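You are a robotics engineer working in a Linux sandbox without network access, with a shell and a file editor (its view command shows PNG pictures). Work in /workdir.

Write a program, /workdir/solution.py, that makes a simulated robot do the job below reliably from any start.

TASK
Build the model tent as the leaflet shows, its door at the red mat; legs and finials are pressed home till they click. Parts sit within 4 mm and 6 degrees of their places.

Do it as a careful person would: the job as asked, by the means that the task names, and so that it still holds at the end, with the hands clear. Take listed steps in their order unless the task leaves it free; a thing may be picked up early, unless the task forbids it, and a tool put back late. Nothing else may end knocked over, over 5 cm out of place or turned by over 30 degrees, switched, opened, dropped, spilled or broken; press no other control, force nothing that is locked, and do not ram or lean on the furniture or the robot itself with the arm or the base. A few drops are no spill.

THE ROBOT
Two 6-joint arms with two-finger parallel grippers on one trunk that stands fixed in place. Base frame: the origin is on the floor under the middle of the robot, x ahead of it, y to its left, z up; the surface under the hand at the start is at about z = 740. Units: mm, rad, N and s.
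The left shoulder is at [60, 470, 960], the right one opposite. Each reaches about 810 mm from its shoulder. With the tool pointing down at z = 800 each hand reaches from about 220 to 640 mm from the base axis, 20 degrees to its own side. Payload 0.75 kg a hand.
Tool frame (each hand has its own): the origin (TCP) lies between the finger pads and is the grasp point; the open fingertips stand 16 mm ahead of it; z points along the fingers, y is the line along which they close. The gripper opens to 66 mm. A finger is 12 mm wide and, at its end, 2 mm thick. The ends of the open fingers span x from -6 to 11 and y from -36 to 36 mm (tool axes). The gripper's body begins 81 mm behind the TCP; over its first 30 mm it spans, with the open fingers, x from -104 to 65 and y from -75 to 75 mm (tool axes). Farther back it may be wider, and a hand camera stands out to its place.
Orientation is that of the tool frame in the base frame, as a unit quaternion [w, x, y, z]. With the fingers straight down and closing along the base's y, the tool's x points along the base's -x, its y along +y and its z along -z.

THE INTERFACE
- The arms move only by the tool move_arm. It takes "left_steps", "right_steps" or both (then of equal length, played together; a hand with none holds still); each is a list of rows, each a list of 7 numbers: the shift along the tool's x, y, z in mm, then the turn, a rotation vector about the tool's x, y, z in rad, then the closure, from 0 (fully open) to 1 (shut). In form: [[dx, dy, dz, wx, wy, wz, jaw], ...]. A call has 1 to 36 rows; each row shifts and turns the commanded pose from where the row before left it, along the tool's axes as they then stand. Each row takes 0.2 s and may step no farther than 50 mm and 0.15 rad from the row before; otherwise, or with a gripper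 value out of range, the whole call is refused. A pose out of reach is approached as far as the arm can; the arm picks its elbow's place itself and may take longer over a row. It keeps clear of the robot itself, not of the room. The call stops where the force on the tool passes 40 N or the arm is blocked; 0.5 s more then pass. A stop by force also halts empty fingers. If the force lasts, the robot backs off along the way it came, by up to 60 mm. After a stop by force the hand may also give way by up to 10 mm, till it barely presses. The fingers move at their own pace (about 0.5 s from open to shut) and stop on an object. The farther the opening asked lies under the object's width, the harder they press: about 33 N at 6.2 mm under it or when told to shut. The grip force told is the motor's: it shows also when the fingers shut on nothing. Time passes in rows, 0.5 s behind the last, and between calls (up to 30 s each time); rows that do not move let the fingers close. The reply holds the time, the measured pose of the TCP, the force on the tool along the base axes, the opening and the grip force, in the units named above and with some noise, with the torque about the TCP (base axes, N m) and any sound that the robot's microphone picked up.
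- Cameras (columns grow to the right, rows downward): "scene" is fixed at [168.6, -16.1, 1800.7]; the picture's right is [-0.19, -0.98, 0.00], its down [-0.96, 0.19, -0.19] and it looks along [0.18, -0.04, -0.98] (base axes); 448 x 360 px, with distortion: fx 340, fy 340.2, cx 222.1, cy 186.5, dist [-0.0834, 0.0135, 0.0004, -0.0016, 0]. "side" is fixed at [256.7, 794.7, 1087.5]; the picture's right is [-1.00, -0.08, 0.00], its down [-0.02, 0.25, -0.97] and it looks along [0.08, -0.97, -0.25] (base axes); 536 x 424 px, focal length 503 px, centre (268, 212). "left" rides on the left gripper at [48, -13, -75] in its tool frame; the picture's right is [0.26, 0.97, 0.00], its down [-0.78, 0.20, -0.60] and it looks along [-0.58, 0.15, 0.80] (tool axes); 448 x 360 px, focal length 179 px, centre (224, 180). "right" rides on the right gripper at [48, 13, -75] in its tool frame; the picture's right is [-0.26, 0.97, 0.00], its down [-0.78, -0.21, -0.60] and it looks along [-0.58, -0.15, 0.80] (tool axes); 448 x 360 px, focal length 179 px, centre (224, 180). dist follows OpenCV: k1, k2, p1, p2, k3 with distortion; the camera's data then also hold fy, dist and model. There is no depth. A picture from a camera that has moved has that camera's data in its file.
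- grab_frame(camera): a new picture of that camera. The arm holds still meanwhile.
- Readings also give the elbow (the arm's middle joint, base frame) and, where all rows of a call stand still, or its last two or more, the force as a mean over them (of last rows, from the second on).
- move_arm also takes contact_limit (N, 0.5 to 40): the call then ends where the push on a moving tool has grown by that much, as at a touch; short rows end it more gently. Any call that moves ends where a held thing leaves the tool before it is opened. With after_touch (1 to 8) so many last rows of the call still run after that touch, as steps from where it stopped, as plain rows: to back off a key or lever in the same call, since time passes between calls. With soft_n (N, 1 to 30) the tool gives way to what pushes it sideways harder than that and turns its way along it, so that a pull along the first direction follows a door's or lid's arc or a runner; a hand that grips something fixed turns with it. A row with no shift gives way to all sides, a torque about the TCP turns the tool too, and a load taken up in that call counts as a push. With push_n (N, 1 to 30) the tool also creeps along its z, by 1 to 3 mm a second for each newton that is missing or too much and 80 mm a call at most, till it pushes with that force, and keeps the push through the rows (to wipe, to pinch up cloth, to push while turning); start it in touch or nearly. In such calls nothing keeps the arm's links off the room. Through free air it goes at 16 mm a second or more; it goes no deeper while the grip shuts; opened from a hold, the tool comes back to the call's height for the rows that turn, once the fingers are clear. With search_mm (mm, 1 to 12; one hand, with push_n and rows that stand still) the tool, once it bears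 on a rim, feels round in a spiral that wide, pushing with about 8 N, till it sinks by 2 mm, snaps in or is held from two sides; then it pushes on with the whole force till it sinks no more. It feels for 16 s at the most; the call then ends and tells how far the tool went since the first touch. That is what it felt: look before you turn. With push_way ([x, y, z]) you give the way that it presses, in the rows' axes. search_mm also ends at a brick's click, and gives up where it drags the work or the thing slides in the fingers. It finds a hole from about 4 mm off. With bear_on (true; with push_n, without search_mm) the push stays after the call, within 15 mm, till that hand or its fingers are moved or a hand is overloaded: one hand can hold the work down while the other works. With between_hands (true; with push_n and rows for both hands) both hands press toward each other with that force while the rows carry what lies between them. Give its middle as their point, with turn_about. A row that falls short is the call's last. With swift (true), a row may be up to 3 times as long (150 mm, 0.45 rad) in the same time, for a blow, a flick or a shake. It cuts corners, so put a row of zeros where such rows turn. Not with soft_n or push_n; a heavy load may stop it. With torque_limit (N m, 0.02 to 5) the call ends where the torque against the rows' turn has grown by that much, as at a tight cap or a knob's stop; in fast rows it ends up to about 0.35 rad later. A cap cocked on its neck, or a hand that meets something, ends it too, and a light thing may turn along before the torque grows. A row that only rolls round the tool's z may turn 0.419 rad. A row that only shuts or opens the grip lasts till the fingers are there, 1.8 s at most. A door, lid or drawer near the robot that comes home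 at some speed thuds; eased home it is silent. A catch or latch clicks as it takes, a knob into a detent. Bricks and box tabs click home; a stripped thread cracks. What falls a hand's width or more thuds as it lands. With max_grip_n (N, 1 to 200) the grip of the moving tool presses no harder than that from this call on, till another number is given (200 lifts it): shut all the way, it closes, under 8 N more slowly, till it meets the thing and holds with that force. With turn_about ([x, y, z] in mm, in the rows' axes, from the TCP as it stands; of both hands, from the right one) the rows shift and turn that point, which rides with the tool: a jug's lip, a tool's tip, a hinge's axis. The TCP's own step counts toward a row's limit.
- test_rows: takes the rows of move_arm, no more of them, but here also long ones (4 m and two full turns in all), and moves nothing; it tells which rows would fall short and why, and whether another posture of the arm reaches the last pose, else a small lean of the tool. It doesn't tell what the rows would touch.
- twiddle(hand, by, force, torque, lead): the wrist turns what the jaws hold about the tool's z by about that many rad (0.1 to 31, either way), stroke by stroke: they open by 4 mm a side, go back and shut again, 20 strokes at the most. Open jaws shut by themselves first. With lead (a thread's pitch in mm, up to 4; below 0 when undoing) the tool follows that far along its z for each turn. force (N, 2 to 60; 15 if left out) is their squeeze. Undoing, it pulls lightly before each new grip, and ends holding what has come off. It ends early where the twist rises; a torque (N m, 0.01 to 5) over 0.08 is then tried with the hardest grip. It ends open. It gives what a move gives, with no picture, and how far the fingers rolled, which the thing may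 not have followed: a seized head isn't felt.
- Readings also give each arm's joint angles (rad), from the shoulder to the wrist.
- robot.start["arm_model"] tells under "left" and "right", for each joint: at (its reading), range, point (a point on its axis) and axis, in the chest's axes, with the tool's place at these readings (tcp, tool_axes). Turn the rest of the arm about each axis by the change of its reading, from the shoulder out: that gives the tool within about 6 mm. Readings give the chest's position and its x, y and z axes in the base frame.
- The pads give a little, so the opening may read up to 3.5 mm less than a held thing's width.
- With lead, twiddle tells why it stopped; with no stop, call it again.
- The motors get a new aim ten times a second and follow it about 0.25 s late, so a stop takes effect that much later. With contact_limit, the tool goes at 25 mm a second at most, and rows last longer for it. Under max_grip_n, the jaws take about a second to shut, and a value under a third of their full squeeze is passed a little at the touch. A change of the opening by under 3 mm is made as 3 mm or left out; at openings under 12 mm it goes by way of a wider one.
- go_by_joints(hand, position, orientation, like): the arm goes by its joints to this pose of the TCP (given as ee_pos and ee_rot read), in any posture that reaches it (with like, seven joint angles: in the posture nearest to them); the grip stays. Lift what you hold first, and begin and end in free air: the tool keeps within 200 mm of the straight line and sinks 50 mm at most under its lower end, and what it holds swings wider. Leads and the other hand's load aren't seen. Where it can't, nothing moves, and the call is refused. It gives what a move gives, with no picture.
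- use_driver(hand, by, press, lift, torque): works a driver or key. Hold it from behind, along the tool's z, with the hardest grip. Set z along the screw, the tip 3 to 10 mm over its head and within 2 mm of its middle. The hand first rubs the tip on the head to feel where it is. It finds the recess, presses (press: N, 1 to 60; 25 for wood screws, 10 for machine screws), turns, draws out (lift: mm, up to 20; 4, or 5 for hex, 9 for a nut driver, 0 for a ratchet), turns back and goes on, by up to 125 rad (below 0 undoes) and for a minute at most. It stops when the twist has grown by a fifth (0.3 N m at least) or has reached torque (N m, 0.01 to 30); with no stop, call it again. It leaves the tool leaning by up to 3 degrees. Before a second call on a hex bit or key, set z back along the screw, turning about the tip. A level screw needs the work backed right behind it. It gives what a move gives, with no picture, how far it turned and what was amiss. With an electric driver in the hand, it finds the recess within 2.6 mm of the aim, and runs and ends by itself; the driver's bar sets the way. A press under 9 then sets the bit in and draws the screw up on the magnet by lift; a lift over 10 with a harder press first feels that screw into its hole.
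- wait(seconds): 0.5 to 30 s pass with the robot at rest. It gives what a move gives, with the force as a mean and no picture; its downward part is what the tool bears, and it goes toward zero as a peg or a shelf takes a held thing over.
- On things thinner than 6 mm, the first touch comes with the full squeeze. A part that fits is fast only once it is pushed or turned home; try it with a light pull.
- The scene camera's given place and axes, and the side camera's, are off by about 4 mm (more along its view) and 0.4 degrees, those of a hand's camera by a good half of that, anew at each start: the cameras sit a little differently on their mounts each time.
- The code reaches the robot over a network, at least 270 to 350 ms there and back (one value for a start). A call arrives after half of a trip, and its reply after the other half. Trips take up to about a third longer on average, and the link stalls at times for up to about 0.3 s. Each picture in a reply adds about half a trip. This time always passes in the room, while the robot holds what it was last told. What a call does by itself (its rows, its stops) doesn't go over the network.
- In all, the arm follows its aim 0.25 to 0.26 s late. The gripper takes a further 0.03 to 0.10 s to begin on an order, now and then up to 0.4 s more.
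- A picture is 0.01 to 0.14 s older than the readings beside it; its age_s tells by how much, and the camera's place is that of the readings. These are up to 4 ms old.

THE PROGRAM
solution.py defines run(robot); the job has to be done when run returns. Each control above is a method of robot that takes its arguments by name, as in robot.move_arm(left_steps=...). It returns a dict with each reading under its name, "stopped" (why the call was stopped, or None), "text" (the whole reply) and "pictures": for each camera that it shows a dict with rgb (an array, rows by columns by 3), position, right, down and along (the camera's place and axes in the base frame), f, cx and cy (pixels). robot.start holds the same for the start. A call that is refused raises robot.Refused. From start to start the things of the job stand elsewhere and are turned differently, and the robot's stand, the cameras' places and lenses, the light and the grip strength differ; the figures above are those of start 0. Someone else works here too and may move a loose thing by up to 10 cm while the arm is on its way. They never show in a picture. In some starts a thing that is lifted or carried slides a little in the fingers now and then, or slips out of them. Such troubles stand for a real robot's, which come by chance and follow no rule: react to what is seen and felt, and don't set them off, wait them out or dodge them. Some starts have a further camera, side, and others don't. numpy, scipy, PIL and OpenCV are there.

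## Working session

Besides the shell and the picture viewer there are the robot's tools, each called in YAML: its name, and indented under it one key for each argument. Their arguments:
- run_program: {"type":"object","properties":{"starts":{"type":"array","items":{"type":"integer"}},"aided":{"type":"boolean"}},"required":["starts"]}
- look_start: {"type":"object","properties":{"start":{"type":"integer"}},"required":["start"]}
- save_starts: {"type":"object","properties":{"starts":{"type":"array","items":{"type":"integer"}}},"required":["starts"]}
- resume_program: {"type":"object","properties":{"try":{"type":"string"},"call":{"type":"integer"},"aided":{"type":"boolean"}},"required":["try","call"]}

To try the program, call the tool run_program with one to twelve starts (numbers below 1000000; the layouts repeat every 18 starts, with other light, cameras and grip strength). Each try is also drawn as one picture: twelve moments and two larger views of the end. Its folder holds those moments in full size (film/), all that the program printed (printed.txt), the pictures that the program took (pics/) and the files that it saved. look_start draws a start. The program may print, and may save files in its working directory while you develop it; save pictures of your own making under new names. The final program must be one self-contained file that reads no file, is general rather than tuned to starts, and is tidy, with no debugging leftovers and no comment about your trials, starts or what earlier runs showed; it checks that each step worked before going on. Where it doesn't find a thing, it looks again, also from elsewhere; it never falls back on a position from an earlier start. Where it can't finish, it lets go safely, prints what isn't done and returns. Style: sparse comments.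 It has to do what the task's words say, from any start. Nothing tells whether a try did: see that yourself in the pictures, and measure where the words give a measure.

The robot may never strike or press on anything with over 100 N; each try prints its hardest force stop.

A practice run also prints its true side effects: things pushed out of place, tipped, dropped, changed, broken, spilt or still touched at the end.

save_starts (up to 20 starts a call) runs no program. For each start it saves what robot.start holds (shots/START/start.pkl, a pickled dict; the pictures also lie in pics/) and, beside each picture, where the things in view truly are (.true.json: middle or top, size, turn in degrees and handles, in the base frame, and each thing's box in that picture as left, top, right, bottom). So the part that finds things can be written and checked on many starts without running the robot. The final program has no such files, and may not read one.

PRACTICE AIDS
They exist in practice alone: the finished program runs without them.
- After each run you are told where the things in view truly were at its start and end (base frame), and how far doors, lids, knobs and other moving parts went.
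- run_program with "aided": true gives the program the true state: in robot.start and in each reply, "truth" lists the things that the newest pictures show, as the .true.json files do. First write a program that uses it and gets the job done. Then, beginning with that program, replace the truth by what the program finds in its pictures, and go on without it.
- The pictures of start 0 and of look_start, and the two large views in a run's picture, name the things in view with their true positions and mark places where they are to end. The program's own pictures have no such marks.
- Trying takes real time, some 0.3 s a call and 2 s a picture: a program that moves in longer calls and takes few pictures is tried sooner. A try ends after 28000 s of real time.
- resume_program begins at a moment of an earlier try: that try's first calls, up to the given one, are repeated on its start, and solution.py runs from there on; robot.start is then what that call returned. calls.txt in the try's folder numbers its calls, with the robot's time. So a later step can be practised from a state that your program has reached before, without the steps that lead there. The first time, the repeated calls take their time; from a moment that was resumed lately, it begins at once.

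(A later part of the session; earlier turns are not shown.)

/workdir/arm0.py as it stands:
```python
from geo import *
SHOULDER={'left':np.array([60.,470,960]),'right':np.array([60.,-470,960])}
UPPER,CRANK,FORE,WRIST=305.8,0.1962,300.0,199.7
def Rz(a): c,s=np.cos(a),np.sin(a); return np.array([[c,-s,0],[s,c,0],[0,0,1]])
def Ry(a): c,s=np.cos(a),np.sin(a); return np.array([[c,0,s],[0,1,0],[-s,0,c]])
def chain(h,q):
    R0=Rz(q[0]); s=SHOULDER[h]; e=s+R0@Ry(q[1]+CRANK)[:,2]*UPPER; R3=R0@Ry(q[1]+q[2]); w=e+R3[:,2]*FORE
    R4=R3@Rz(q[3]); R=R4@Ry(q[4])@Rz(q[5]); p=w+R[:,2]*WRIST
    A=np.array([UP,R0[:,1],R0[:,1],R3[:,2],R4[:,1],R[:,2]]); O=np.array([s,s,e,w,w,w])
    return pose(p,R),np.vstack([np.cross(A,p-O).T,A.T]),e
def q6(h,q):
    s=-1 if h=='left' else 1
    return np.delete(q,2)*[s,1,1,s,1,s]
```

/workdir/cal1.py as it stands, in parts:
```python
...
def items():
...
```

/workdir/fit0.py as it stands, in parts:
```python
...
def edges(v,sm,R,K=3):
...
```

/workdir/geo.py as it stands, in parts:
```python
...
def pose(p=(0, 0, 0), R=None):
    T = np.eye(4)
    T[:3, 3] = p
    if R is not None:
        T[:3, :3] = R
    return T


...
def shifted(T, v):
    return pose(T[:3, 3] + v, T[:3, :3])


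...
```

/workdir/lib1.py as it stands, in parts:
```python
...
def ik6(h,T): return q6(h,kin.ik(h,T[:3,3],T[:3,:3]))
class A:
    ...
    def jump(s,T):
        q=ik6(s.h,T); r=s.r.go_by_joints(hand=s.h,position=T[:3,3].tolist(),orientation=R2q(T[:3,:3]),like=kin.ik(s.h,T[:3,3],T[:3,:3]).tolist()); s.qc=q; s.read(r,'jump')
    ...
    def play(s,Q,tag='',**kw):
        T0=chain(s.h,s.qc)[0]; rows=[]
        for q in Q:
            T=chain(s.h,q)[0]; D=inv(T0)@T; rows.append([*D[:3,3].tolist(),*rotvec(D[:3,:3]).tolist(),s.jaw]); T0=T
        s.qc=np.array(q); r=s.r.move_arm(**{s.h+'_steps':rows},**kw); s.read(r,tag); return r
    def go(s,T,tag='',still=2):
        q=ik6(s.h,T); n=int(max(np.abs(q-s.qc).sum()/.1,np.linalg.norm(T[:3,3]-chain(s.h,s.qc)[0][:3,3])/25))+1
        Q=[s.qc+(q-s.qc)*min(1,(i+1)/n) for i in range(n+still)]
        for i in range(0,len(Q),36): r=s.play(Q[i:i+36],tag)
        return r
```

View /workdir/v/a.png

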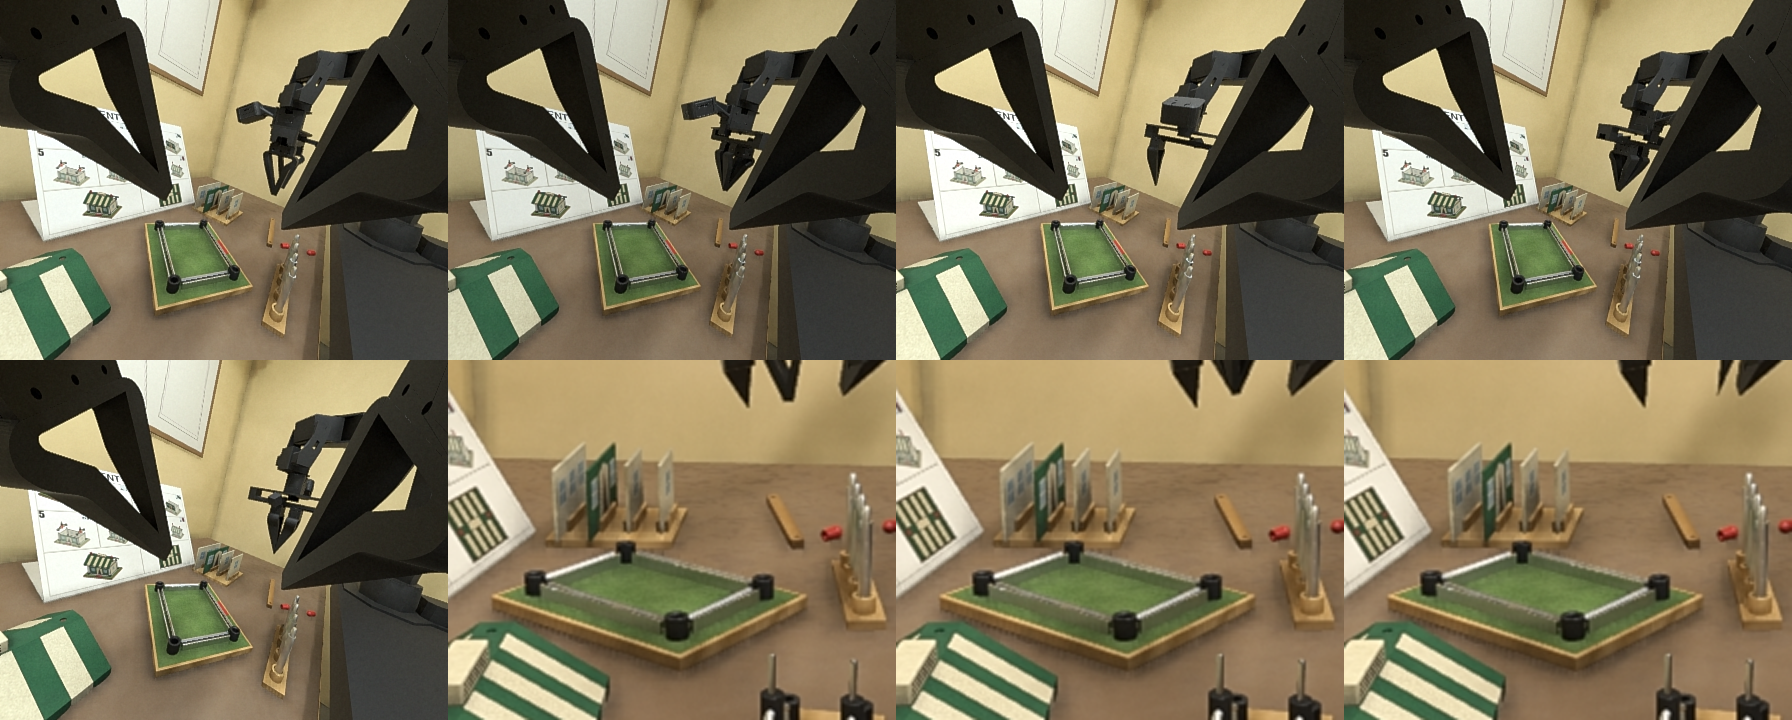

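```bash
cd /workdir; cat > solution.py <<'E'
import sys; sys.path.insert(0,'/workdir')
from lib1 import *
def run(robot):
    R=A(robot,'right')
    T0=pose((500,-300,900),ori(0,0)); R.jump(shifted(T0,[0,0,30])); R.go(T0)
    def step(T,tag,n=1,still=2,**kw):
        q=ik6('right',T); Q=[R.qc+(q-R.qc)*min(1,(i+1)/n) for i in range(n+still)]; r=R.play(Q,tag,**kw)
        g=gap(T,chain('right',R.q)[0]); print(tag,r['time_s'],(T[:3,3]-T0[:3,3]).round(2),g[:3].round(1),(g[3:]*1000).round(0),((R.qc-R.q)*1000).round(0),r['right_contact_force'])
    for i in range(8): step(shifted(T0,[0,.02*(i%2),0]),'tiny')
    for i in range(12): step(shifted(T0,[0,.4*i,0]),'y')
    for i in range(12): step(shifted(T0,[0,5,-1.*i]),'z')
    for i in range(6): step(shifted(T0,[0,5,-16-5.*i]),'z5',n=5)
    for i in range(12): step(shifted(T0,[0,5,-38+3.*i]),'up')
    for i in range(10): step(shifted(T0,[1.*i,5,0]),'x')
    for i in range(10): step(shifted(T0,[8-1.*i,5,0]),'-x')
E
```

```text
(no output)
```

run_program:
  starts: [5]
  aided: true

```text
start 5: the program ran to its end; ended at 109 s after 72 calls; force stops 0; side effects: none; picture: runs/011_start5/film.png
truly, at the start (base frame, mm): model base middle [458.0, -125.0, 757.0], turned 173.0 degrees; end wall middle [495.0, -316.0, 791.0], turned -98.0 degrees; end wall middle [532.0, -321.0, 791.0], turned -98.0 degrees; door wall middle [570.0, -326.0, 791.0], turned -98.0 degrees; window wall middle [608.0, -331.0, 791.0], turned -98.0 degrees; gable frame middle [238.0, 181.0, 788.0], turned -6.0 degrees; gable frame middle [289.0, 176.0, 788.0], turned -6.0 degrees; ridge pole middle [306.0, -353.0, 746.0], turned 93.0 degrees; striped roof middle [485.0, 185.0, 778.0], turned -172.0 degrees; tent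 leg middle [276.0, -28.0, 800.0], turned -95.0 degrees; tent leg middle [272.0, -70.0, 800.0], turned -95.0 degrees; tent leg middle [269.0, -112.0, 800.0], turned -95.0 degrees; tent leg middle [265.0, -153.0, 800.0], turned -95.0 degrees; finial middle [407.0, -293.0, 748.0], turned 122.0 degrees; finial middle [377.0, -420.0, 748.0], turned 162.0 degrees; wall holder middle [551.0, -323.0, 752.0], turned -98.0 degrees
truly, at the end (base frame, mm): model base middle [458.0, -125.0, 757.0], turned 173.0 degrees; end wall middle [495.0, -316.0, 791.0], turned -98.0 degrees; end wall middle [532.0, -321.0, 791.0], turned -98.0 degrees; door wall middle [570.0, -326.0, 791.0], turned -98.0 degrees; window wall middle [608.0, -331.0, 791.0], turned -98.0 degrees; gable frame middle [238.0, 181.0, 788.0], turned -6.0 degrees; gable frame middle [289.0, 176.0, 788.0], turned -6.0 degrees; ridge pole middle [306.0, -353.0, 746.0], turned 93.0 degrees; striped roof middle [485.0, 185.0, 778.0], turned -172.0 degrees; tent leg middle [276.0, -28.0, 800.0], turned -95.0 degrees; tent leg middle [272.0, -70.0, 800.0], turned -95.0 degrees; tent leg middle [269.0, -112.0, 800.0], turned -95.0 degrees; tent leg middle [265.0, -153.0, 800.0], turned -95.0 degrees; finial middle [407.0, -293.0, 748.0], turned 122.0 degrees; finial middle [377.0, -420.0, 748.0], turned 162.0 degrees; wall holder middle [551.0, -323.0, 752.0], turned -98.0 degrees
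2.4 -22. ] [-16.  45.   0.] [  0. -39. -14.  -2.   5.   1.] [-1.6, -0.2, -3.4]
up 77.0 [  0.   5. -11.] [ -6.5  -2.6 -23.5] [-18.  49.   0.] [  1. -42. -13.  -2.   4.   1.] [-1.1, -0.6, -3.9]
up 78.5 [ 0.  5. -8.] [ -7.2  -2.7 -25.5] [-19.  53.   0.] [  0. -45. -16.  -2.   5.   1.] [0.6, -0.3, -2.7]
up 79.9 [ 0.  5. -5.] [ -6.4  -2.7 -25.4] [-19.  52.  -1.] [  1. -46. -13.  -2.   4.   1.] [-0.3, 0.5, -2.9]
x 81.5 [0. 5. 0.] [ -6.8  -2.9 -25. ] [-19.  53.  -1.] [  1. -44. -16.  -2.   4.   1.] [0.0, -0.1, -3.9]
x 83.0 [1. 5. 0.] [ -6.2  -2.3 -23. ] [-17.  49.  -1.] [  1. -40. -14.  -2.   3.   1.] [-1.0, -0.5, -2.7]
x 84.4 [2. 5. 0.] [ -5.5  -1.7 -20.4] [-15.  43.  -1.] [ -0. -36. -12.  -2.   3.  -0.] [-2.2, -1.2, -2.2]
x 85.8 [3. 5. 0.] [ -5.   -1.2 -18.5] [-13.  39.  -1.] [ -1. -33. -11.  -2.   2.  -1.] [0.0, -0.6, -2.3]
x 87.3 [4. 5. 0.] [ -5.6  -1.  -17.8] [-13.  38.  -1.] [ -2. -29. -14.  -2.   4.  -2.] [-2.1, 0.5, -2.9]
x 88.7 [5. 5. 0.] [ -6.1  -1.  -17.1] [-13.  37.  -1.] [ -2. -26. -17.  -2.   4.  -2.] [-2.4, -0.3, -1.6]
x 90.2 [6. 5. 0.] [ -6.   -0.8 -15.6] [-12.  34.   1.] [ -2. -23. -17.  -2.   4.  -1.] [-3.9, -1.0, -1.3]
x 91.6 [7. 5. 0.] [ -5.1  -0.5 -13.4] [-9. 28. -0.] [ -2. -19. -15.  -2.   5.  -2.] [-4.3, -1.4, -0.9]
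x 93.0 [8. 5. 0.] [ -5.3  -1.1 -12.9] [-9. 27.  1.] [ -1. -16. -19.  -2.   7.   0.] [-4.6, -1.8, -1.1]
x 94.5 [9. 5. 0.] [ -5.4  -0.8 -11.6] [-8. 25.  1.] [ -2. -13. -19.  -2.   6.  -0.] [-4.9, -1.9, -0.5]
-x 95.9 [8. 5. 0.] [ -3.9  -0.7 -11.2] [-7. 24.  0.] [ -1. -16. -12.  -2.   4.   0.] [-2.0, -0.6, -0.5]
-x 97.4 [7. 5. 0.] [ -2.7  -1.1 -11.2] [-7. 24. -1.] [  1. -19.  -7.  -2.   1.   1.] [-1.1, 0.2, -0.5]
-x 98.8 [6. 5. 0.] [ -1.7  -1.1 -11.2] [-7. 24. -1.] [  2. -23.  -1.  -2.  -1.   2.] [3.3, 1.4, 0.0]
-x 100.2 [5. 5. 0.] [ -1.4  -0.9 -11.6] [-8. 25.  0.] [  1. -25.   2.  -2.  -3.   2.] [4.7, 1.7, 1.3]
-x 101.7 [4. 5. 0.] [ -1.2  -1.3 -12.5] [-9. 28.  0.] [  2. -29.   4.  -2.  -5.   3.] [4.3, 2.9, 1.6]
-x 103.1 [3. 5. 0.] [ -1.1  -1.4 -13.5] [-10.  30.   1.] [  3. -31.   5.  -2.  -5.   4.] [5.3, 2.8, 0.0]
-x 104.7 [2. 5. 0.] [ -1.7  -2.2 -15.1] [-12.  34.   1.] [  4. -34.   4.  -2.  -6.   5.] [5.2, 1.6, 0.5]
-x 106.1 [1. 5. 0.] [ -2.3  -2.7 -17.1] [-13.  37.  -1.] [  4. -36.  -1.  -2.  -2.   4.] [7.5, 1.8, -0.5]
-x 107.5 [0. 5. 0.] [ -2.9  -3.2 -18.6] [-14.  41.  -1.] [  5. -38.  -2.  -2.  -3.   4.] [6.6, 2.0, -0.5]
-x 109.0 [-1.  5.  0.] [ -2.2  -2.7 -19.1] [-14.  41.  -1.] [  4. -41.   2.  -2.  -3.   4.] [6.8, 2.7, 0.4]
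```

```bash
cd /workdir; cat runs/011*/printed.txt
```

```text
tiny 4.3 [0. 0. 0.] [-0.6 -1.4 -1.5] [-3.  3. -1.] [ 2. -0. -5.  2.  2.  1.] [0.8, -0.7, 2.6]
tiny 5.7 [0.   0.02 0.  ] [-0.8 -1.5 -1.9] [-3.  4. -0.] [ 2. -1. -5.  2.  2.  1.] [0.2, 0.2, 2.2]
tiny 7.2 [0. 0. 0.] [-1.2 -1.4 -2.6] [-4.  5.  0.] [ 1. -2. -6.  2.  2.  0.] [0.4, 0.2, 2.1]
tiny 8.7 [0.   0.02 0.  ] [-1.4 -1.3 -3. ] [-4.  6.  0.] [ 1. -2. -6.  2.  2.  0.] [-0.6, -0.8, 2.6]
tiny 10.2 [0. 0. 0.] [-1.5 -1.3 -3.2] [-4.  7.  0.] [ 1. -3. -7.  2.  2.  0.] [-1.2, 0.1, 1.1]
tiny 11.6 [0.   0.02 0.  ] [-1.7 -1.4 -3.5] [-5.  7.  0.] [ 1. -3. -8.  2.  2.  0.] [-0.4, -0.6, 1.5]
tiny 13.1 [0. 0. 0.] [-1.5 -1.3 -4.1] [-5.  7.  0.] [ 1. -4. -8.  2.  3.  0.] [-0.5, -0.5, 1.0]
tiny 14.5 [0.   0.02 0.  ] [-1.5 -1.4 -4.3] [-5.  8.  0.] [ 1. -5. -8.  2.  4.  0.] [-1.0, -0.6, 1.5]
y 15.9 [0. 0. 0.] [-1.6 -1.3 -4.5] [-5.  8.  1.] [ 1. -5. -8.  2.  4.  1.] [-1.3, -0.1, 1.1]
y 17.3 [0.  0.4 0. ] [-1.6 -1.7 -4.6] [-5.  8. -1.] [ 1. -5. -9.  2.  4. -1.] [-3.7, -2.4, -0.9]
y 18.7 [0.  0.8 0. ] [-1.6 -2.  -4.7] [-5.  8. -1.] [ 2. -5. -9.  2.  4.  0.] [-3.4, -1.4, -0.2]
y 20.2 [0.  1.2 0. ] [-1.7 -1.9 -4.7] [-5.  8. -2.] [  2.  -4. -10.   2.   5.  -1.] [-2.4, -1.4, -0.2]
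y 21.6 [0.  1.6 0. ] [-1.7 -2.1 -4.7] [-5.  8. -1.] [  2.  -4. -10.   2.   5.  -0.] [-1.8, -0.8, 0.7]
y 23.1 [0. 2. 0.] [-2.  -1.8 -4.5] [-5.  8. -2.] [  1.  -3. -10.   2.   4.  -2.] [-4.0, -1.7, 0.1]
y 24.5 [0.  2.4 0. ] [-2.4 -1.4 -5.2] [-6. 10. -1.] [  0.  -5. -11.   2.   4.  -2.] [-4.5, -2.0, -0.1]
y 25.9 [0.  2.8 0. ] [-2.1 -1.6 -5.1] [-6.  9. -1.] [  1.  -5. -10.   2.   4.  -1.] [-2.4, -0.7, 0.8]
y 27.4 [0.  3.2 0. ] [-2.2 -1.9 -5.2] [-6. 10. -1.] [  1.  -4. -11.   2.   4.  -0.] [-2.0, -0.8, 0.5]
y 28.8 [0.  3.6 0. ] [-2.2 -1.6 -5.4] [-6. 10. -3.] [  1.  -5. -11.   2.   5.  -3.] [-5.2, -3.1, -0.5]
y 30.2 [0. 4. 0.] [-2.  -1.8 -5.3] [-6.  9. -3.] [  1.  -5. -10.   2.   5.  -2.] [-5.2, -2.0, 0.2]
y 31.7 [0.  4.4 0. ] [-1.9 -2.1 -5.2] [-5.  9. -3.] [  2.  -4. -11.   2.   5.  -2.] [-4.5, -1.8, 0.2]
z 33.1 [0. 5. 0.] [-1.7 -2.2 -5.1] [-5.  8. -2.] [  2.  -4. -11.   2.   6.  -0.] [-3.8, -1.2, 0.1]
z 34.6 [ 0.  5. -1.] [-1.8 -2.1 -4.5] [-6.  9. -2.] [ 2. -4. -9.  2.  3. -0.] [-3.4, -1.0, 0.8]
z 36.1 [ 0.  5. -2.] [-1.7 -2.1 -3.5] [-6.  9. -2.] [ 2. -3. -7.  2.  0. -1.] [-3.8, -1.6, 0.4]
z 37.5 [ 0.  5. -3.] [-1.7 -2.1 -2.8] [-6.  9. -2.] [ 2. -2. -6.  2. -2. -1.] [-2.7, -1.2, 0.2]
z 39.0 [ 0.  5. -4.] [-0.6 -1.5 -2.2] [-4.  4. -1.] [ 2. -2. -4.  2.  2. -1.] [1.1, -0.1, 1.3]
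z 40.4 [ 0.  5. -5.] [-0.7 -1.5 -1.6] [-3.  3. -1.] [ 2. -1. -4.  2.  1. -1.] [0.7, 0.5, 2.7]
z 41.8 [ 0.  5. -6.] [-0.4 -1.3 -1.2] [-3.  2. -1.] [ 1. -0. -4.  2.  1. -1.] [0.9, 0.7, 3.4]
z 43.2 [ 0.  5. -7.] [-0.5 -1.3 -1.1] [-3.  2. -1.] [ 1. -0. -3.  2.  0. -1.] [0.2, -0.1, 1.1]
z 44.6 [ 0.  5. -8.] [-0.5 -1.4 -1.4] [-3.  3. -1.] [ 2. -1. -4.  2.  1. -1.] [0.5, 0.4, 2.4]
z 46.0 [ 0.  5. -9.] [-0.9 -1.4 -0.8] [-3.  4. -1.] [ 1.  0. -3.  2. -2. -1.] [0.8, -0.3, 1.7]
z 47.5 [  0.   5. -10.] [-0.6 -1.3 -0.9] [-3.  3. -1.] [ 1. -0. -2.  2. -1. -1.] [1.6, -0.1, 2.4]
z 48.9 [  0.   5. -11.] [-1.4 -1.2 -2.6] [-4.  9. -2.] [ 1. -4. -2. -0. -3. -0.] [-3.0, -0.7, 0.4]
z5 51.2 [  0.   5. -16.] [-0.2 -0.7 -0.8] [-2.  5. -0.] [ 1. -3.  3. -0. -5.  1.] [0.8, 0.2, 1.7]
z5 53.4 [  0.   5. -21.] [-0.7 -0.9 -1.6] [-3.  7. -0.] [ 1. -4.  1. -0. -4.  1.] [0.7, -0.4, 2.3]
z5 55.7 [  0.   5. -26.] [ 0.1 -0.7 -1. ] [-2.  5. -0.] [ 2. -5.  4. -0. -6.  1.] [0.7, -0.1, 2.1]
z5 58.0 [  0.   5. -31.] [-0.6 -0.9 -1.3] [-2.  5. -0.] [ 1. -2. -0. -0. -3.  1.] [-0.8, 1.1, 2.1]
z5 60.2 [  0.   5. -36.] [ 0.2 -0.6 -1.1] [-2.  5. -0.] [ 1. -5.  4. -0. -4.  1.] [1.5, 0.5, 1.9]
z5 62.5 [  0.   5. -41.] [-0.9 -1.  -1.9] [-2.  7. -0.] [ 1. -4. -1. -0. -3.  1.] [1.9, 0.1, 2.7]
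up 63.9 [  0.   5. -38.] [-1.4 -1.2 -5.2] [-3.  9. -0.] [ 1. -8. -5. -0.  4.  1.] [-1.4, -1.5, 0.9]
up 65.3 [  0.   5. -35.] [-2.8 -1.7 -8.2] [-6. 15. -0.] [  1. -12.  -9.  -0.   5.   1.] [-1.7, -1.8, -0.4]
up 66.8 [  0.   5. -32.] [ -4.   -1.6 -11. ] [-7. 22. -0.] [  1. -17. -11.  -2.   5.   1.] [-2.1, -1.0, 0.2]
up 68.3 [  0.   5. -29.] [ -5.6  -2.  -13.8] [-10.  29.   0.] [  0. -21. -15.  -2.   5.   1.] [-3.1, -1.2, -1.7]
up 69.7 [  0.   5. -26.] [ -5.4  -2.1 -14.9] [-12.  33.  -0.] [  1. -25. -12.  -2.   1.   1.] [-3.6, -1.5, -2.4]
up 71.1 [  0.   5. -23.] [ -5.3  -2.  -16.4] [-13.  36.   0.] [  0. -29. -10.  -2.   1.   1.] [-2.0, -1.1, -2.5]
up 72.6 [  0.   5. -20.] [ -4.9  -1.9 -17.5] [-13.  38.   0.] [  0. -33.  -8.  -2.   0.   1.] [-3.2, -0.8, -1.9]
up 74.2 [  0.   5. -17.] [ -5.4  -2.  -19.5] [-14.  40.   0.] [  0. -36. -10.  -2.   3.   1.] [-1.3, 0.1, -3.3]
up 75.6 [  0.   5. -14.] [ -6.3  -2.4 -22. ] [-16.  45.   0.] [  0. -39. -14.  -2.   5.   1.] [-1.6, -0.2, -3.4]
up 77.0 [  0.   5. -11.] [ -6.5  -2.6 -23.5] [-18.  49.   0.] [  1. -42. -13.  -2.   4.   1.] [-1.1, -0.6, -3.9]
up 78.5 [ 0.  5. -8.] [ -7.2  -2.7 -25.5] [-19.  53.   0.] [  0. -45. -16.  -2.   5.   1.] [0.6, -0.3, -2.7]
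up 79.9 [ 0.  5. -5.] [ -6.4  -2.7 -25.4] [-19.  52.  -1.] [  1. -46. -13.  -2.   4.   1.] [-0.3, 0.5, -2.9]
x 81.5 [0. 5. 0.] [ -6.8  -2.9 -25. ] [-19.  53.  -1.] [  1. -44. -16.  -2.   4.   1.] [0.0, -0.1, -3.9]
x 83.0 [1. 5. 0.] [ -6.2  -2.3 -23. ] [-17.  49.  -1.] [  1. -40. -14.  -2.   3.   1.] [-1.0, -0.5, -2.7]
x 84.4 [2. 5. 0.] [ -5.5  -1.7 -20.4] [-15.  43.  -1.] [ -0. -36. -12.  -2.   3.  -0.] [-2.2, -1.2, -2.2]
x 85.8 [3. 5. 0.] [ -5.   -1.2 -18.5] [-13.  39.  -1.] [ -1. -33. -11.  -2.   2.  -1.] [0.0, -0.6, -2.3]
x 87.3 [4. 5. 0.] [ -5.6  -1.  -17.8] [-13.  38.  -1.] [ -2. -29. -14.  -2.   4.  -2.] [-2.1, 0.5, -2.9]
x 88.7 [5. 5. 0.] [ -6.1  -1.  -17.1] [-13.  37.  -1.] [ -2. -26. -17.  -2.   4.  -2.] [-2.4, -0.3, -1.6]
x 90.2 [6. 5. 0.] [ -6.   -0.8 -15.6] [-12.  34.   1.] [ -2. -23. -17.  -2.   4.  -1.] [-3.9, -1.0, -1.3]
x 91.6 [7. 5. 0.] [ -5.1  -0.5 -13.4] [-9. 28. -0.] [ -2. -19. -15.  -2.   5.  -2.] [-4.3, -1.4, -0.9]
x 93.0 [8. 5. 0.] [ -5.3  -1.1 -12.9] [-9. 27.  1.] [ -1. -16. -19.  -2.   7.   0.] [-4.6, -1.8, -1.1]
x 94.5 [9. 5. 0.] [ -5.4  -0.8 -11.6] [-8. 25.  1.] [ -2. -13. -19.  -2.   6.  -0.] [-4.9, -1.9, -0.5]
-x 95.9 [8. 5. 0.] [ -3.9  -0.7 -11.2] [-7. 24.  0.] [ -1. -16. -12.  -2.   4.   0.] [-2.0, -0.6, -0.5]
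-x 97.4 [7. 5. 0.] [ -2.7  -1.1 -11.2] [-7. 24. -1.] [  1. -19.  -7.  -2.   1.   1.] [-1.1, 0.2, -0.5]
-x 98.8 [6. 5. 0.] [ -1.7  -1.1 -11.2] [-7. 24. -1.] [  2. -23.  -1.  -2.  -1.   2.] [3.3, 1.4, 0.0]
-x 100.2 [5. 5. 0.] [ -1.4  -0.9 -11.6] [-8. 25.  0.] [  1. -25.   2.  -2.  -3.   2.] [4.7, 1.7, 1.3]
-x 101.7 [4. 5. 0.] [ -1.2  -1.3 -12.5] [-9. 28.  0.] [  2. -29.   4.  -2.  -5.   3.] [4.3, 2.9, 1.6]
-x 103.1 [3. 5. 0.] [ -1.1  -1.4 -13.5] [-10.  30.   1.] [  3. -31.   5.  -2.  -5.   4.] [5.3, 2.8, 0.0]
-x 104.7 [2. 5. 0.] [ -1.7  -2.2 -15.1] [-12.  34.   1.] [  4. -34.   4.  -2.  -6.   5.] [5.2, 1.6, 0.5]
-x 106.1 [1. 5. 0.] [ -2.3  -2.7 -17.1] [-13.  37.  -1.] [  4. -36.  -1.  -2.  -2.   4.] [7.5, 1.8, -0.5]
-x 107.5 [0. 5. 0.] [ -2.9  -3.2 -18.6] [-14.  41.  -1.] [  5. -38.  -2.  -2.  -3.   4.] [6.6, 2.0, -0.5]
-x 109.0 [-1.  5.  0.] [ -2.2  -2.7 -19.1] [-14.  41.  -1.] [  4. -41.   2.  -2.  -3.   4.] [6.8, 2.7, 0.4]
```

```bash
mkdir -p /workdir/src; cd /workdir/src; cat > a_geo.py <<'E'
"""Builds the model tent: legs, walls, gable frames, ridge pole, roof and finials.

Shape models of the kit are fitted to the edges in the pictures, and one Kalman filter keeps the
places of the parts together with the errors of the arms and cameras. Grips are chosen by reach and
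clearance; the base is drawn nearer, or a part is passed on, where no single grip serves.
Units are mm, rad and N.
"""
import itertools

import cv2
import numpy as np
from scipy.spatial import ConvexHull, cKDTree
from scipy.spatial.transform import Rotation

TABLE = 740.0
EAST, NORTH, UP = np.eye(3)
BOTH = (-1, 1)
DEG = np.pi / 180
RANDOM = np.random.default_rng(0)


class Setback(Exception):
    """A step went wrong in a way that another attempt may mend."""


# ---------------------------------------------------------------- geometry

def rot(v):
    return cv2.Rodrigues(np.asarray(v, float))[0]


def rotvec(R):
    return Rotation.from_matrix(R).as_rotvec()


def norm(v):
    return np.linalg.norm(v, axis=-1)


def pose(p=(0, 0, 0), R=None):
    T = np.eye(4)
    T[:3, 3] = p
    if R is not None:
        T[:3, :3] = R
    return T


def flat(x, y, z, yaw=0.0):
    """Level poses; the arguments may be arrays."""
    T = np.zeros(np.broadcast(x, y, z, yaw).shape + (4, 4)) + np.eye(4)
    T[..., 0, 0] = T[..., 1, 1] = np.cos(yaw)
    T[..., 1, 0], T[..., 0, 1] = np.sin(yaw), -np.sin(yaw)
    T[..., 0, 3], T[..., 1, 3], T[..., 2, 3] = x, y, z
    return T


def inv(T):
    return np.linalg.inv(T)


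def apply(T, pts):
    if np.ndim(pts) == 1:
        return T[..., :3, :3] @ np.asarray(pts, float) + T[..., :3, 3]
    return np.asarray(pts) @ np.swapaxes(T[..., :3, :3], -1, -2) + T[..., None, :3, 3]


def yaw_of(T):
    return np.arctan2(T[..., 1, 0] - T[..., 0, 1], T[..., 0, 0] + T[..., 1, 1])


def wrap(a, period=2 * np.pi):
    return (a + period / 2) % period - period / 2


def twist(d):
    return pose(d[:3], rot(d[3:]))


def untwist(T):
    return np.r_[T[:3, 3], rotvec(T[:3, :3])]


def adjoint(T):
    """Carries a small twist from the frame T into the outer frame."""
    R = T[:3, :3]
    return np.block([[R, np.cross(T[:3, 3], R.T).T], [np.zeros((3, 3)), R]])


def shifted(T, v):
    T = np.array(T)
    T[..., :3, 3] += v
    return T


def blend(A, B, t):
    d = untwist(inv(A) @ B)
    return A @ twist(d * t)
E
cat > b_shapes.py <<'E'
from a_geo import *
# ---------------------------------------------------------------- shapes

MATERIALS = ['unknown', 'table', 'wood', 'lawn', 'red', 'black', 'hole', 'metal', 'cream', 'green',
             'glass', 'canvas', 'finger', 'paper', 'robot']
MAT = {name: i for i, name in enumerate(MATERIALS)}


class Solid:
    """A convex body of one material."""

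    def __init__(self, pts, material):
        self.pts, self.material = np.array(pts, float), MAT[material]
        hull = ConvexHull(self.pts)
        same = np.abs(hull.equations[:, None] - hull.equations[None]).max(2) < 1e-5
        first, face = np.unique(same.argmax(1), return_inverse=True)
        self.planes = hull.equations[first]
        self.triangles = self.pts[hull.simplices]
        self.edges = np.array([(*np.delete(tri, k), face[i], face[j])
                               for i, tri in enumerate(hull.simplices)
                               for k, j in enumerate(hull.neighbors[i]) if face[i] < face[j]])


class Shape:
    def __init__(self, solids):
        self.solids = [Solid(*s) for s in solids]
        self.pts = np.vstack([s.pts for s in self.solids])
        self.first = np.cumsum([0] + [len(s.pts) for s in self.solids])[:-1]
        self.ends = np.vstack([s.edges[:, :2] + k for s, k in zip(self.solids, self.first)])
        self.normals = np.vstack([s.planes[s.edges[:, 2:], :3] for s in self.solids])
        self.crease = (self.normals[:, 0] * self.normals[:, 1]).sum(1) < 0.8
        self.middle = (self.pts.min(0) + self.pts.max(0)) / 2
        self.hull = self.pts[ConvexHull(self.pts).vertices]
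        self.skins = {}

    def skin(self, step):
        """Points spread over the surface, about step apart."""
        if step not in self.skins:
            pts = [self.hull]
            for a, b, c in np.vstack([s.triangles for s in self.solids]):
                n = int(max(norm(b - a), norm(c - a), norm(c - b)) / step * 1.5) + 1
                i, j = np.tril_indices(n + 1)
                pts.append(a + np.outer(i / n, b - a) + np.outer(j / n, c - b))
            pts = np.vstack(pts)
            self.skins[step] = pts[np.unique(np.round(pts / step), axis=0, return_index=True)[1]]
        return self.skins[step]

    def distance(self, pts):
        """About how far the points lie outside the shape."""
        return np.min([(pts @ s.planes[:, :3].T + s.planes[:, 3]).max(-1) for s in self.solids], 0)


def box(*spans):
    return list(itertools.product(*[(-s, s) if np.isscalar(s) else s for s in spans]))


def lathe(profile, x=0, y=0, n=20):
    a = np.arange(n) * 2 * np.pi / n
    return np.vstack([np.c_[x + r * np.cos(a), y + r * np.sin(a), np.full(n, z)] for r, z in profile])


def drum(r, z0, z1, x=0, y=0, n=20):
    return lathe([(r, z0), (r, z1)], x, y, n)


PAINT = 0.05


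def base_solids():
    yield box(120, 90, (3.2, 15.1)), 'wood'
    yield box(116.1, 85.9, (15, 15.1 + PAINT)), 'lawn'
    yield box(26.1, (-85.2, -67.6), (15, 15.7)), 'red'
    rail = [(2.25, 15.1), (5.8, 15.1), (5.8, 28.3), (3.9, 28.3), (2.25, 23.4)]
    for a, b in itertools.product(BOTH, BOTH):
        yield drum(10.4, 15.1, 35, 90 * a, 60 * b), 'black'
        yield [(76 * s, 60 * a + w * b, z) for s in BOTH for w, z in rail], 'metal'
        yield [(90 * a + w * b, 46 * s, z) for s in BOTH for w, z in rail], 'metal'


def plain_wall_solids(half, windows):
    yield box(half, 2, (0, 82)), 'cream'
    for x in windows:
        yield box((x - 13.5, x + 13.5), 2 + PAINT, (36.2, 64.3)), 'glass'


def door_wall_solids():
    yield box(78, 2, (0, 82)), 'green'
    yield box(25.1, 2 + PAINT, (1, 66)) + box((0,), 2 + PAINT, (74.2,)), 'cream'
    yield box(18.9, 2 + 2 * PAINT, (1,)) + box((0,), 2 + 2 * PAINT, (55,)), 'black'
    for x in (-51.7, 51.7):
        yield box((x - 15.2, x + 15.2), 2 + PAINT, (34.2, 66.1)), 'glass'


def gable_solids():
    yield drum(7.95, 30.1, 49.6), 'black'
    yield lathe([(2.5, 49.6), (2.5, 74), (1.2, 77)], n=12), 'metal'
    yield box(1, 52, (3.9, 16.3)) + box(1, 7, (40.6,)), 'canvas'
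    ring = np.arange(12) * np.pi / 6
    for s in BOTH:
        yield drum(8.95, 0, 16.7, 0, 60 * s), 'black'
        yield [(1.85 * np.cos(a), s * y, z + 1.85 * np.sin(a))
               for a in ring for y, z in ((52, 16.3), (7, 40.6))], 'metal'


def roof_solids():
    def slope(x, s, thick):
        return [(a, s * y, z + t) for a in x for y, z in ((12.9, 60.5), (82.8, 14.6)) for t in thick]

    yield box(108, 12.9, (58.5, 60.5)), 'green'
    yield box(34.6, 12, (60.5, 76)), 'cream'
    for s in BOTH:
        yield slope((-108, 108), s, (-2, 0)), 'green'
        yield box(108, (80.8 * s, 82.8 * s), (1, 14.3)), 'green'
        yield drum(3.7, 60, 60.5 + PAINT, 90 * s, n=12), 'unknown'
        for x in (-72, -24, 24, 72):
            yield slope((x - 12.1, x + 12.1), s, (0, PAINT)), 'cream'
            yield box((x - 12.1, x + 12.1), (82 * s, (82.8 + PAINT) * s), (1, 14.6)), 'cream'


def finger_solids(s):
    blade = box((-1.8, 8.3), (0, 1.4), (15.2,)) + box((-27.2, 23.2), (6.7, 33.5), (-59.2,))
    knuckle = [(x, y, z) for y in (14.3, 29.6) for x, z in
               ((15.3, -37.3), (22.2, -41.3), (25.2, -48.2), (25.2, -80), (-24.7, -80), (-24.7, -63))]
    return [(np.array(pts) * [1, s, 1], 'finger') for pts in (blade, knuckle)]


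LEG_PLACES = [-63, -21, 21, 63]
WALL_PLACES = [-57, -19, 19, 57]
SHAPES = {kind: Shape(solids) for kind, solids in {
    'base': base_solids(),
    'leg': [(drum(6, 0, 86.2), 'metal'), (lathe([(4.1, 86.2), (4.1, 97.1), (2.8, 100)]), 'metal')],
    'end wall': plain_wall_solids(48, [0]),
    'window wall': plain_wall_solids(78, [-46.9, 0, 46.9]),
    'door wall': door_wall_solids(),
    'gable frame': gable_solids(),
    'ridge pole': [(box(101, 8, (0.5, 12)), 'wood')] + [
        (drum(3.3, 0.5 - PAINT, 12 + PAINT, 90 * s, n=12), 'hole') for s in BOTH],
    'roof': roof_solids(),
    'finial': [(drum(7.7, 0, 13.3, n=16), 'red'),
               (lathe([(7, 13.5), (8.35, 16.7), (8.35, 20), (7, 23.2), (0.4, 27)], n=16), 'red')],
    'leg holder': [(box(85, 18, (0.5, 10)), 'wood')] + [(drum(11, 10, 25.9, x), 'wood') for x in LEG_PLACES],
    'wall holder': [(box(70, 72, (0.2, 9.8)), 'wood')] + [
        (box(40.1, (y + 3.1 * s, y + 7.35 * s), (9.8, 23.7)), 'wood') for y in WALL_PLACES for s in BOTH],
    'gable holder': [(box(80, 42, (0.4, 9.8)), 'wood')],
    'leaflet': [(box((0, 2), 205, (0,)) + box((135, 137), 205, (268,)), 'paper')],
    'finger-': finger_solids(-1),
    'finger+': finger_solids(1),
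    'palm': [(box((-30, 30), 76, (-103, -81)), 'robot'), (box(36, 34, (-235, -100)), 'robot'),
             (box((-104, -30), 25, (-140, -84)), 'robot')],
    'camera': [(box((30, 65), 36, (-120, -80)), 'robot')],
    'link': [(box(32, 32, (-20, 320)), 'robot')],
}.items()}
E
cat > c_kin.py <<'E'
from b_shapes import *
# ---------------------------------------------------------------- arm kinematics

SHOULDER = {'left': np.array([60.0, 470, 960]), 'right': np.array([60.0, -470, 960])}
UPPER_ARM, CRANK, FOREARM, WRIST = 305.8, 0.1962, 300.0, 199.7
LOWEST = np.array([-2.4, -1.2, 0.33, -2.6, 0.2, -3.0])
HIGHEST = np.array([2.4, 1.215, 2.75, 2.6, 2.15, 3.0])


def about_y(a):
    return rot([0, a, 0])


def about_z(a):
    return rot([0, 0, a])


def chain(side, q):
    """The tool's pose, the joints' twists in the base frame, and the poses of the two long links."""
    waist = about_z(q[0])
    upper = pose(SHOULDER[side], waist @ about_y(q[1] + CRANK))
    fore = pose(apply(upper, UP * UPPER_ARM), waist @ about_y(q[1] + q[2]))
    wrist = apply(fore, UP * FOREARM)
    rolled = fore[:3, :3] @ about_z(q[3])
    R = rolled @ about_y(q[4]) @ about_z(q[5])
    axes = np.array([UP, waist[:, 1], waist[:, 1], rolled[:, 2], rolled[:, 1], R[:, 2]])
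    points = np.array([upper[:3, 3], upper[:3, 3], fore[:3, 3], wrist, wrist, wrist])
    return pose(wrist + R[:, 2] * WRIST, R), np.c_[np.cross(points, axes), axes].T, (upper, fore)


def joints_for(side, T):
    """Joint angles for tool poses, and the room in mm that the wrist has left to reach out."""
    w = T[..., :3, 3] - T[..., :3, 2] * WRIST - SHOULDER[side]
    out, far = norm(w[..., :2]), norm(w)
    waist = np.arctan2(w[..., 1], w[..., 0])
    bend = np.arccos(np.clip((UPPER_ARM ** 2 + far ** 2 - FOREARM ** 2) / (2 * UPPER_ARM * far), -1, 1))
    upper = np.arctan2(out, w[..., 2]) - bend
    fore = np.arctan2(out - UPPER_ARM * np.sin(upper), w[..., 2] - UPPER_ARM * np.cos(upper)) % (2 * np.pi)
    c, s, cf, sf = (a[..., None] for a in (np.cos(waist), np.sin(waist), np.cos(fore), np.sin(fore)))
    radial = c * T[..., 0, :3] + s * T[..., 1, :3]
    x, y, z = cf * radial - sf * T[..., 2, :3], c * T[..., 1, :3] - s * T[..., 0, :3], sf * radial + cf * T[..., 2, :3]
    q = np.stack([waist, upper - CRANK, fore - upper + CRANK, np.arctan2(y[..., 2], x[..., 2]),
                  np.arccos(np.clip(z[..., 2], -1, 1)), np.arctan2(z[..., 1], -z[..., 0])], -1)
    return q, UPPER_ARM + FOREARM - 1.5 - far


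def spare(side, T):
    """How far, about in mm, tool poses lie within the arm's range."""
    q, room = joints_for(side, T)
    slack = np.minimum(q - LOWEST, HIGHEST - q) * [400, 250, 400, 80, 100, 80]
    return np.minimum(room, slack.min(-1))


def tool_pose(point, closing, approach):
    return pose(point, np.array([np.cross(closing, approach), closing, approach]).T)


def hand_parts(opening):
    return [(SHAPES['finger-'], pose(-NORTH * opening / 2)), (SHAPES['finger+'], pose(NORTH * opening / 2)),
            (SHAPES['palm'], pose()), (SHAPES['camera'], pose())]


def hand_skin(opening):
    return np.vstack([apply(T, shape.skin(6 if i < 2 else 12)) for i, (shape, T) in enumerate(hand_parts(opening))])


class Relief:
    """A height map of things, widened by a margin."""

    CELL, CORNER, SIZE = 2.0, np.array([-200.0, -800.0]), (600, 800)

    def __init__(self, things, margin=4.0, floor=TABLE):
        top = np.full(self.SIZE, floor, np.float32)
        for shape, T in things:
            pts = apply(T, shape.skin(1.9))
            np.maximum.at(top, self.cells(pts), pts[:, 2].astype(np.float32))
        width = 2 * round(margin / self.CELL) + 1
        self.top = cv2.dilate(top, cv2.getStructuringElement(cv2.MORPH_ELLIPSE, (width, width)))

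    def cells(self, pts):
        return tuple(np.clip((pts[..., k] - self.CORNER[k]) / self.CELL, 0, self.SIZE[k] - 1).astype(int)
                     for k in (0, 1))

    def clearance(self, T, pts):
        """The least height of the points over the relief, for each pose."""
        pts = apply(T.astype(np.float32), pts.astype(np.float32))
        return (pts[..., 2] - self.top[self.cells(pts)]).min(-1)
E
cd /workdir; cat > t2.py <<'E'
import sys,time; sys.path.insert(0,'src')
t=time.time()
from c_kin import *
print(time.time()-t)
for k,s in SHAPES.items():
    t=time.time(); print(k,len(s.skin(1.9)),round(time.time()-t,2))
print(len(hand_skin(20)))
q=np.array([.3,.5,1.2,.4,.8,-1]); print(joints_for('left',chain('left',q)[0]))
E
python t2.py
```

```text
0.4824185371398926
base 35804 0.82
leg 1243 0.08
end wall 4732 0.03
window wall 7728 0.06
door wall 7872 0.09
gable frame 3290 0.08
ridge pole 3206 0.07
roof 29673 0.68
finial 523 0.01
leg holder 6290 0.08
wall holder 18006 0.18
gable holder 8674 0.05
leaflet 73567 0.44
finger- 3866 0.02
finger+ 3866 0.02
palm 26252 0.13
camera 3722 0.01
link 26658 0.23
1456
(array([ 0.3,  0.5,  1.2,  0.4,  0.8, -1. ]), np.float64(73.20594149876342))
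```

```bash
cd /workdir; cat > feas.py <<'E'
import sys,time,json,glob,pickle; sys.path.insert(0,'src')
from c_kin import *
np.set_printoptions(precision=1,suppress=True,linewidth=200)
NM={'model base':'base','tent leg':'leg','striped roof':'roof'}
def truth_poses(things):
    sc=[]
    for x in things:
        n=NM.get(x['name'],x['name']); c=x['centre']; a=np.radians(x['yaw'])
        if 'holder' in n: continue
        if n=='finial': P=pose(c,rot([0,0,a])@rot([0,np.radians(x['tilt']),0]))@pose((0,0,-13.5))
        else: P=flat(c[0],c[1],x['foot_top_z'][0],a)
        sc.append([n,P])
    for hn,kinds,da in (('leg holder',('leg',),0),('gable holder',('gable frame',),np.pi/2),('wall holder',('end wall','door wall','window wall'),0)):
        L=[P for n,P in sc if n in kinds]
        if L: c=np.mean([P[:3,3] for P in L],0); sc.append([hn,flat(c[0],c[1],740,yaw_of(L[0])+da)])
    return sc
def layout(i):
    T={}
    for f in glob.glob(f'/workdir/shots/{i}/pics/*.true.json'):
        for x in json.load(open(f))['things']: T[(x['name'],tuple(x['centre']))]=x
    return truth_poses(T.values())
PINCH=np.array([3,0,8.])
def grip(point,az,tilt,flip):
    a=about_z(az); closing=a[:,1]*flip; approach=a@[np.sin(tilt),0,-np.cos(tilt)]
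    return tool_pose(point,closing,approach)@pose(-PINCH)
def grips(kind):
    o=[]
    R={'leg':(74,[0],55),'end wall':(74,[-30,-15,0,15,30],55),'door wall':(74,[-60,-40,-20,0,20,40,60],55),'window wall':(74,[-60,-40,-20,0,20,40,60],55),'gable frame':(43,[0],55),'ridge pole':(9,[-50,-25,0,25,50],50),'roof':(70,[-15,0,15],50),'finial':(10,[0],100)}[kind]
    azs={'leg':range(0,360,15),'finial':range(0,360,15),'gable frame':[*range(45,136,15),*range(225,316,15)]}.get(kind,[0,180])
    for x in R[1]:
        for az in azs:
            for t in range(0,R[2]+1,5):
                for f in BOTH: o.append(grip((x,0,R[0]),az*DEG,t*DEG,f))
    return np.array(o)
SLOTS=[('leg',flat(90*a,60*b,15)) for a in BOTH for b in BOTH]+[('end wall',flat(90*a,0,15,np.pi/2)) for a in BOTH]+[('window wall',flat(0,60,15)),('door wall',flat(0,-60,15))]+[('gable frame',flat(90*a,0,101)) for a in BOTH]+[('ridge pole',flat(0,0,150.6)),('roof',flat(0,0,104.5))]+[('finial',flat(90*a,0,165)) for a in BOTH]
def variants(kind): return flat(0,0,0,np.arange(0,360,15 if kind in('leg','finial') else 180)*DEG)
G={k:grips(k) for k,_ in SLOTS}
SK={k:hand_skin(w+14) for k,w in {'leg':12,'end wall':4,'door wall':4,'window wall':4,'gable frame':16,'ridge pole':16,'roof':24,'finial':16}.items()}
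B0=flat(400,0,740)
PLACE=[]
for i,(k,P) in enumerate(SLOTS):
    rel=Relief([(SHAPES['base'],B0)]+[(SHAPES[a],B0@b) for a,b in SLOTS[:i]])
    H=P@G[k]; ok=rel.clearance(B0@H,SK[k])>2; PLACE.append((H,ok)); 
    if __name__=='__main__': print(k,ok.sum(),len(ok))
def picks(sc,m=15):
    out=[]
    for j,(k,P) in enumerate(sc):
        if k not in G: continue
        rel=Relief([(SHAPES[a],b) for n,(a,b) in enumerate(sc) if n!=j]); H=P@G[k]; d={}
        for s in SHOULDER:
            ok=(spare(s,H)>m)&(spare(s,shifted(H,UP*35))>5)
            if k=='finial': ok&=abs(H[:,2,1])<.13
            if ok.any(): ok[ok]=rel.clearance(H[ok],SK[k])>(-1 if k in('finial','ridge pole') else 2)
            d[s]=ok
        out.append((k,d))
    return out
if __name__=='__main__':
    for i in range(18):
        sc=layout(i); print(i,[(k[:4],int(d['left'].sum()),int(d['right'].sum())) for k,d in picks(sc)])
E
python feas.py
```

```text
leg 576 576
leg 556 576
leg 573 576
leg 553 576
end wall 234 240
end wall 234 240
window wall 274 336
door wall 274 336
gable frame 336 336
gable frame 336 336
ridge pole 206 220
roof 132 132
finial 247 1008
finial 245 1008
0 [('end ', 0, 231), ('end ', 0, 222), ('door', 0, 301), ('wind', 0, 252), ('gabl', 212, 24), ('gabl', 253, 10), ('ridg', 0, 198), ('roof', 100, 0), ('leg', 275, 380), ('leg', 44, 289), ('leg', 14, 293), ('leg', 2, 370), ('fini', 0, 9), ('fini', 0, 3)]
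1 [('end ', 0, 200), ('end ', 0, 180), ('door', 0, 233), ('wind', 0, 204), ('gabl', 208, 0), ('gabl', 241, 0), ('ridg', 0, 115), ('roof', 132, 0), ('leg', 363, 3), ('leg', 291, 14), ('leg', 295, 48), ('leg', 369, 297), ('fini', 5, 18), ('fini', 0, 22)]
2 [('end ', 0, 195), ('end ', 0, 176), ('door', 0, 230), ('wind', 0, 203), ('gabl', 238, 0), ('gabl', 261, 0), ('ridg', 0, 122), ('roof', 102, 0), ('leg', 367, 71), ('leg', 280, 196), ('leg', 266, 250), ('leg', 261, 373), ('fini', 0, 20), ('fini', 0, 14)]
3 [('end ', 0, 231), ('end ', 0, 224), ('door', 0, 307), ('wind', 0, 297), ('gabl', 155, 0), ('gabl', 207, 0), ('ridg', 0, 111), ('roof', 132, 0), ('leg', 369, 14), ('leg', 284, 55), ('leg', 278, 126), ('leg', 325, 313), ('fini', 12, 22), ('fini', 0, 4)]
4 [('end ', 0, 229), ('end ', 0, 225), ('door', 0, 316), ('wind', 0, 314), ('gabl', 221, 0), ('gabl', 261, 0), ('ridg', 0, 145), ('roof', 19, 0), ('leg', 384, 102), ('leg', 270, 223), ('leg', 234, 261), ('leg', 207, 383), ('fini', 0, 22), ('fini', 0, 4)]
5 [('end ', 0, 232), ('end ', 0, 212), ('door', 0, 262), ('wind', 0, 204), ('gabl', 215, 48), ('gabl', 231, 25), ('ridg', 0, 178), ('roof', 101, 0), ('leg', 329, 336), ('leg', 175, 281), ('leg', 65, 279), ('leg', 20, 368), ('fini', 0, 14), ('fini', 0, 12)]
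6 [('end ', 5, 229), ('end ', 2, 222), ('door', 8, 303), ('wind', 3, 267), ('gabl', 274, 0), ('gabl', 287, 0), ('ridg', 0, 166), ('roof', 126, 0), ('leg', 364, 295), ('leg', 212, 267), ('leg', 94, 278), ('leg', 35, 357), ('fini', 0, 0), ('fini', 0, 7)]
7 [('end ', 0, 234), ('end ', 0, 219), ('door', 0, 303), ('wind', 0, 206), ('gabl', 185, 0), ('gabl', 226, 0), ('ridg', 0, 164), ('roof', 132, 0), ('leg', 375, 231), ('leg', 270, 255), ('leg', 244, 265), ('leg', 211, 376), ('fini', 0, 7), ('fini', 0, 22)]
8 [('end ', 0, 230), ('end ', 0, 205), ('door', 0, 232), ('wind', 0, 152), ('gabl', 253, 10), ('gabl', 264, 0), ('ridg', 0, 195), ('roof', 40, 0), ('leg', 133, 315), ('leg', 14, 266), ('leg', 7, 275), ('leg', 0, 362), ('fini', 0, 0), ('fini', 0, 11)]
9 [('end ', 0, 235), ('end ', 0, 223), ('door', 0, 312), ('wind', 0, 318), ('gabl', 196, 0), ('gabl', 244, 0), ('ridg', 0, 197), ('roof', 132, 0), ('leg', 362, 114), ('leg', 271, 178), ('leg', 270, 209), ('leg', 281, 308), ('fini', 0, 22), ('fini', 0, 19)]
10 [('end ', 0, 190), ('end ', 0, 170), ('door', 0, 218), ('wind', 0, 189), ('gabl', 208, 0), ('gabl', 242, 0), ('ridg', 0, 103), ('roof', 132, 0), ('leg', 372, 63), ('leg', 286, 182), ('leg', 273, 239), ('leg', 303, 373), ('fini', 2, 6), ('fini', 0, 12)]
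11 [('end ', 0, 232), ('end ', 0, 215), ('door', 0, 14), ('wind', 0, 0), ('gabl', 210, 0), ('gabl', 244, 0), ('ridg', 0, 200), ('roof', 70, 0), ('leg', 379, 74), ('leg', 286, 193), ('leg', 265, 244), ('leg', 251, 371), ('fini', 0, 19), ('fini', 0, 12)]
12 [('end ', 0, 234), ('end ', 0, 226), ('door', 0, 318), ('wind', 0, 318), ('gabl', 242, 70), ('gabl', 238, 65), ('ridg', 0, 135), ('roof', 94, 0), ('leg', 133, 380), ('leg', 19, 282), ('leg', 9, 286), ('leg', 0, 345), ('fini', 0, 0), ('fini', 0, 18)]
13 [('end ', 0, 233), ('end ', 0, 222), ('door', 0, 306), ('wind', 0, 278), ('gabl', 219, 0), ('gabl', 245, 0), ('ridg', 0, 155), ('roof', 31, 0), ('leg', 376, 155), ('leg', 258, 219), ('leg', 213, 247), ('leg', 92, 368), ('fini', 0, 13), ('fini', 0, 20)]
14 [('end ', 0, 233), ('end ', 0, 220), ('door', 0, 307), ('wind', 0, 290), ('gabl', 202, 24), ('gabl', 229, 7), ('ridg', 0, 95), ('roof', 132, 0), ('leg', 371, 239), ('leg', 267, 254), ('leg', 253, 283), ('leg', 197, 383), ('fini', 0, 5), ('fini', 0, 6)]
15 [('end ', 0, 235), ('end ', 0, 222), ('door', 0, 313), ('wind', 0, 318), ('gabl', 185, 76), ('gabl', 196, 43), ('ridg', 0, 127), ('roof', 94, 4), ('leg', 310, 352), ('leg', 134, 271), ('leg', 60, 274), ('leg', 19, 365), ('fini', 0, 22), ('fini', 0, 9)]
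16 [('end ', 0, 234), ('end ', 0, 224), ('door', 0, 315), ('wind', 0, 318), ('gabl', 189, 0), ('gabl', 229, 0), ('ridg', 0, 200), ('roof', 95, 0), ('leg', 366, 69), ('leg', 279, 178), ('leg', 264, 236), ('leg', 267, 367), ('fini', 0, 1), ('fini', 0, 11)]
17 [('end ', 0, 145), ('end ', 0, 107), ('door', 0, 84), ('wind', 0, 10), ('gabl', 260, 0), ('gabl', 278, 0), ('ridg', 0, 158), ('roof', 99, 0), ('leg', 378, 28), ('leg', 278, 67), ('leg', 239, 105), ('leg', 179, 254), ('fini', 0, 21), ('fini', 0, 22)]
```

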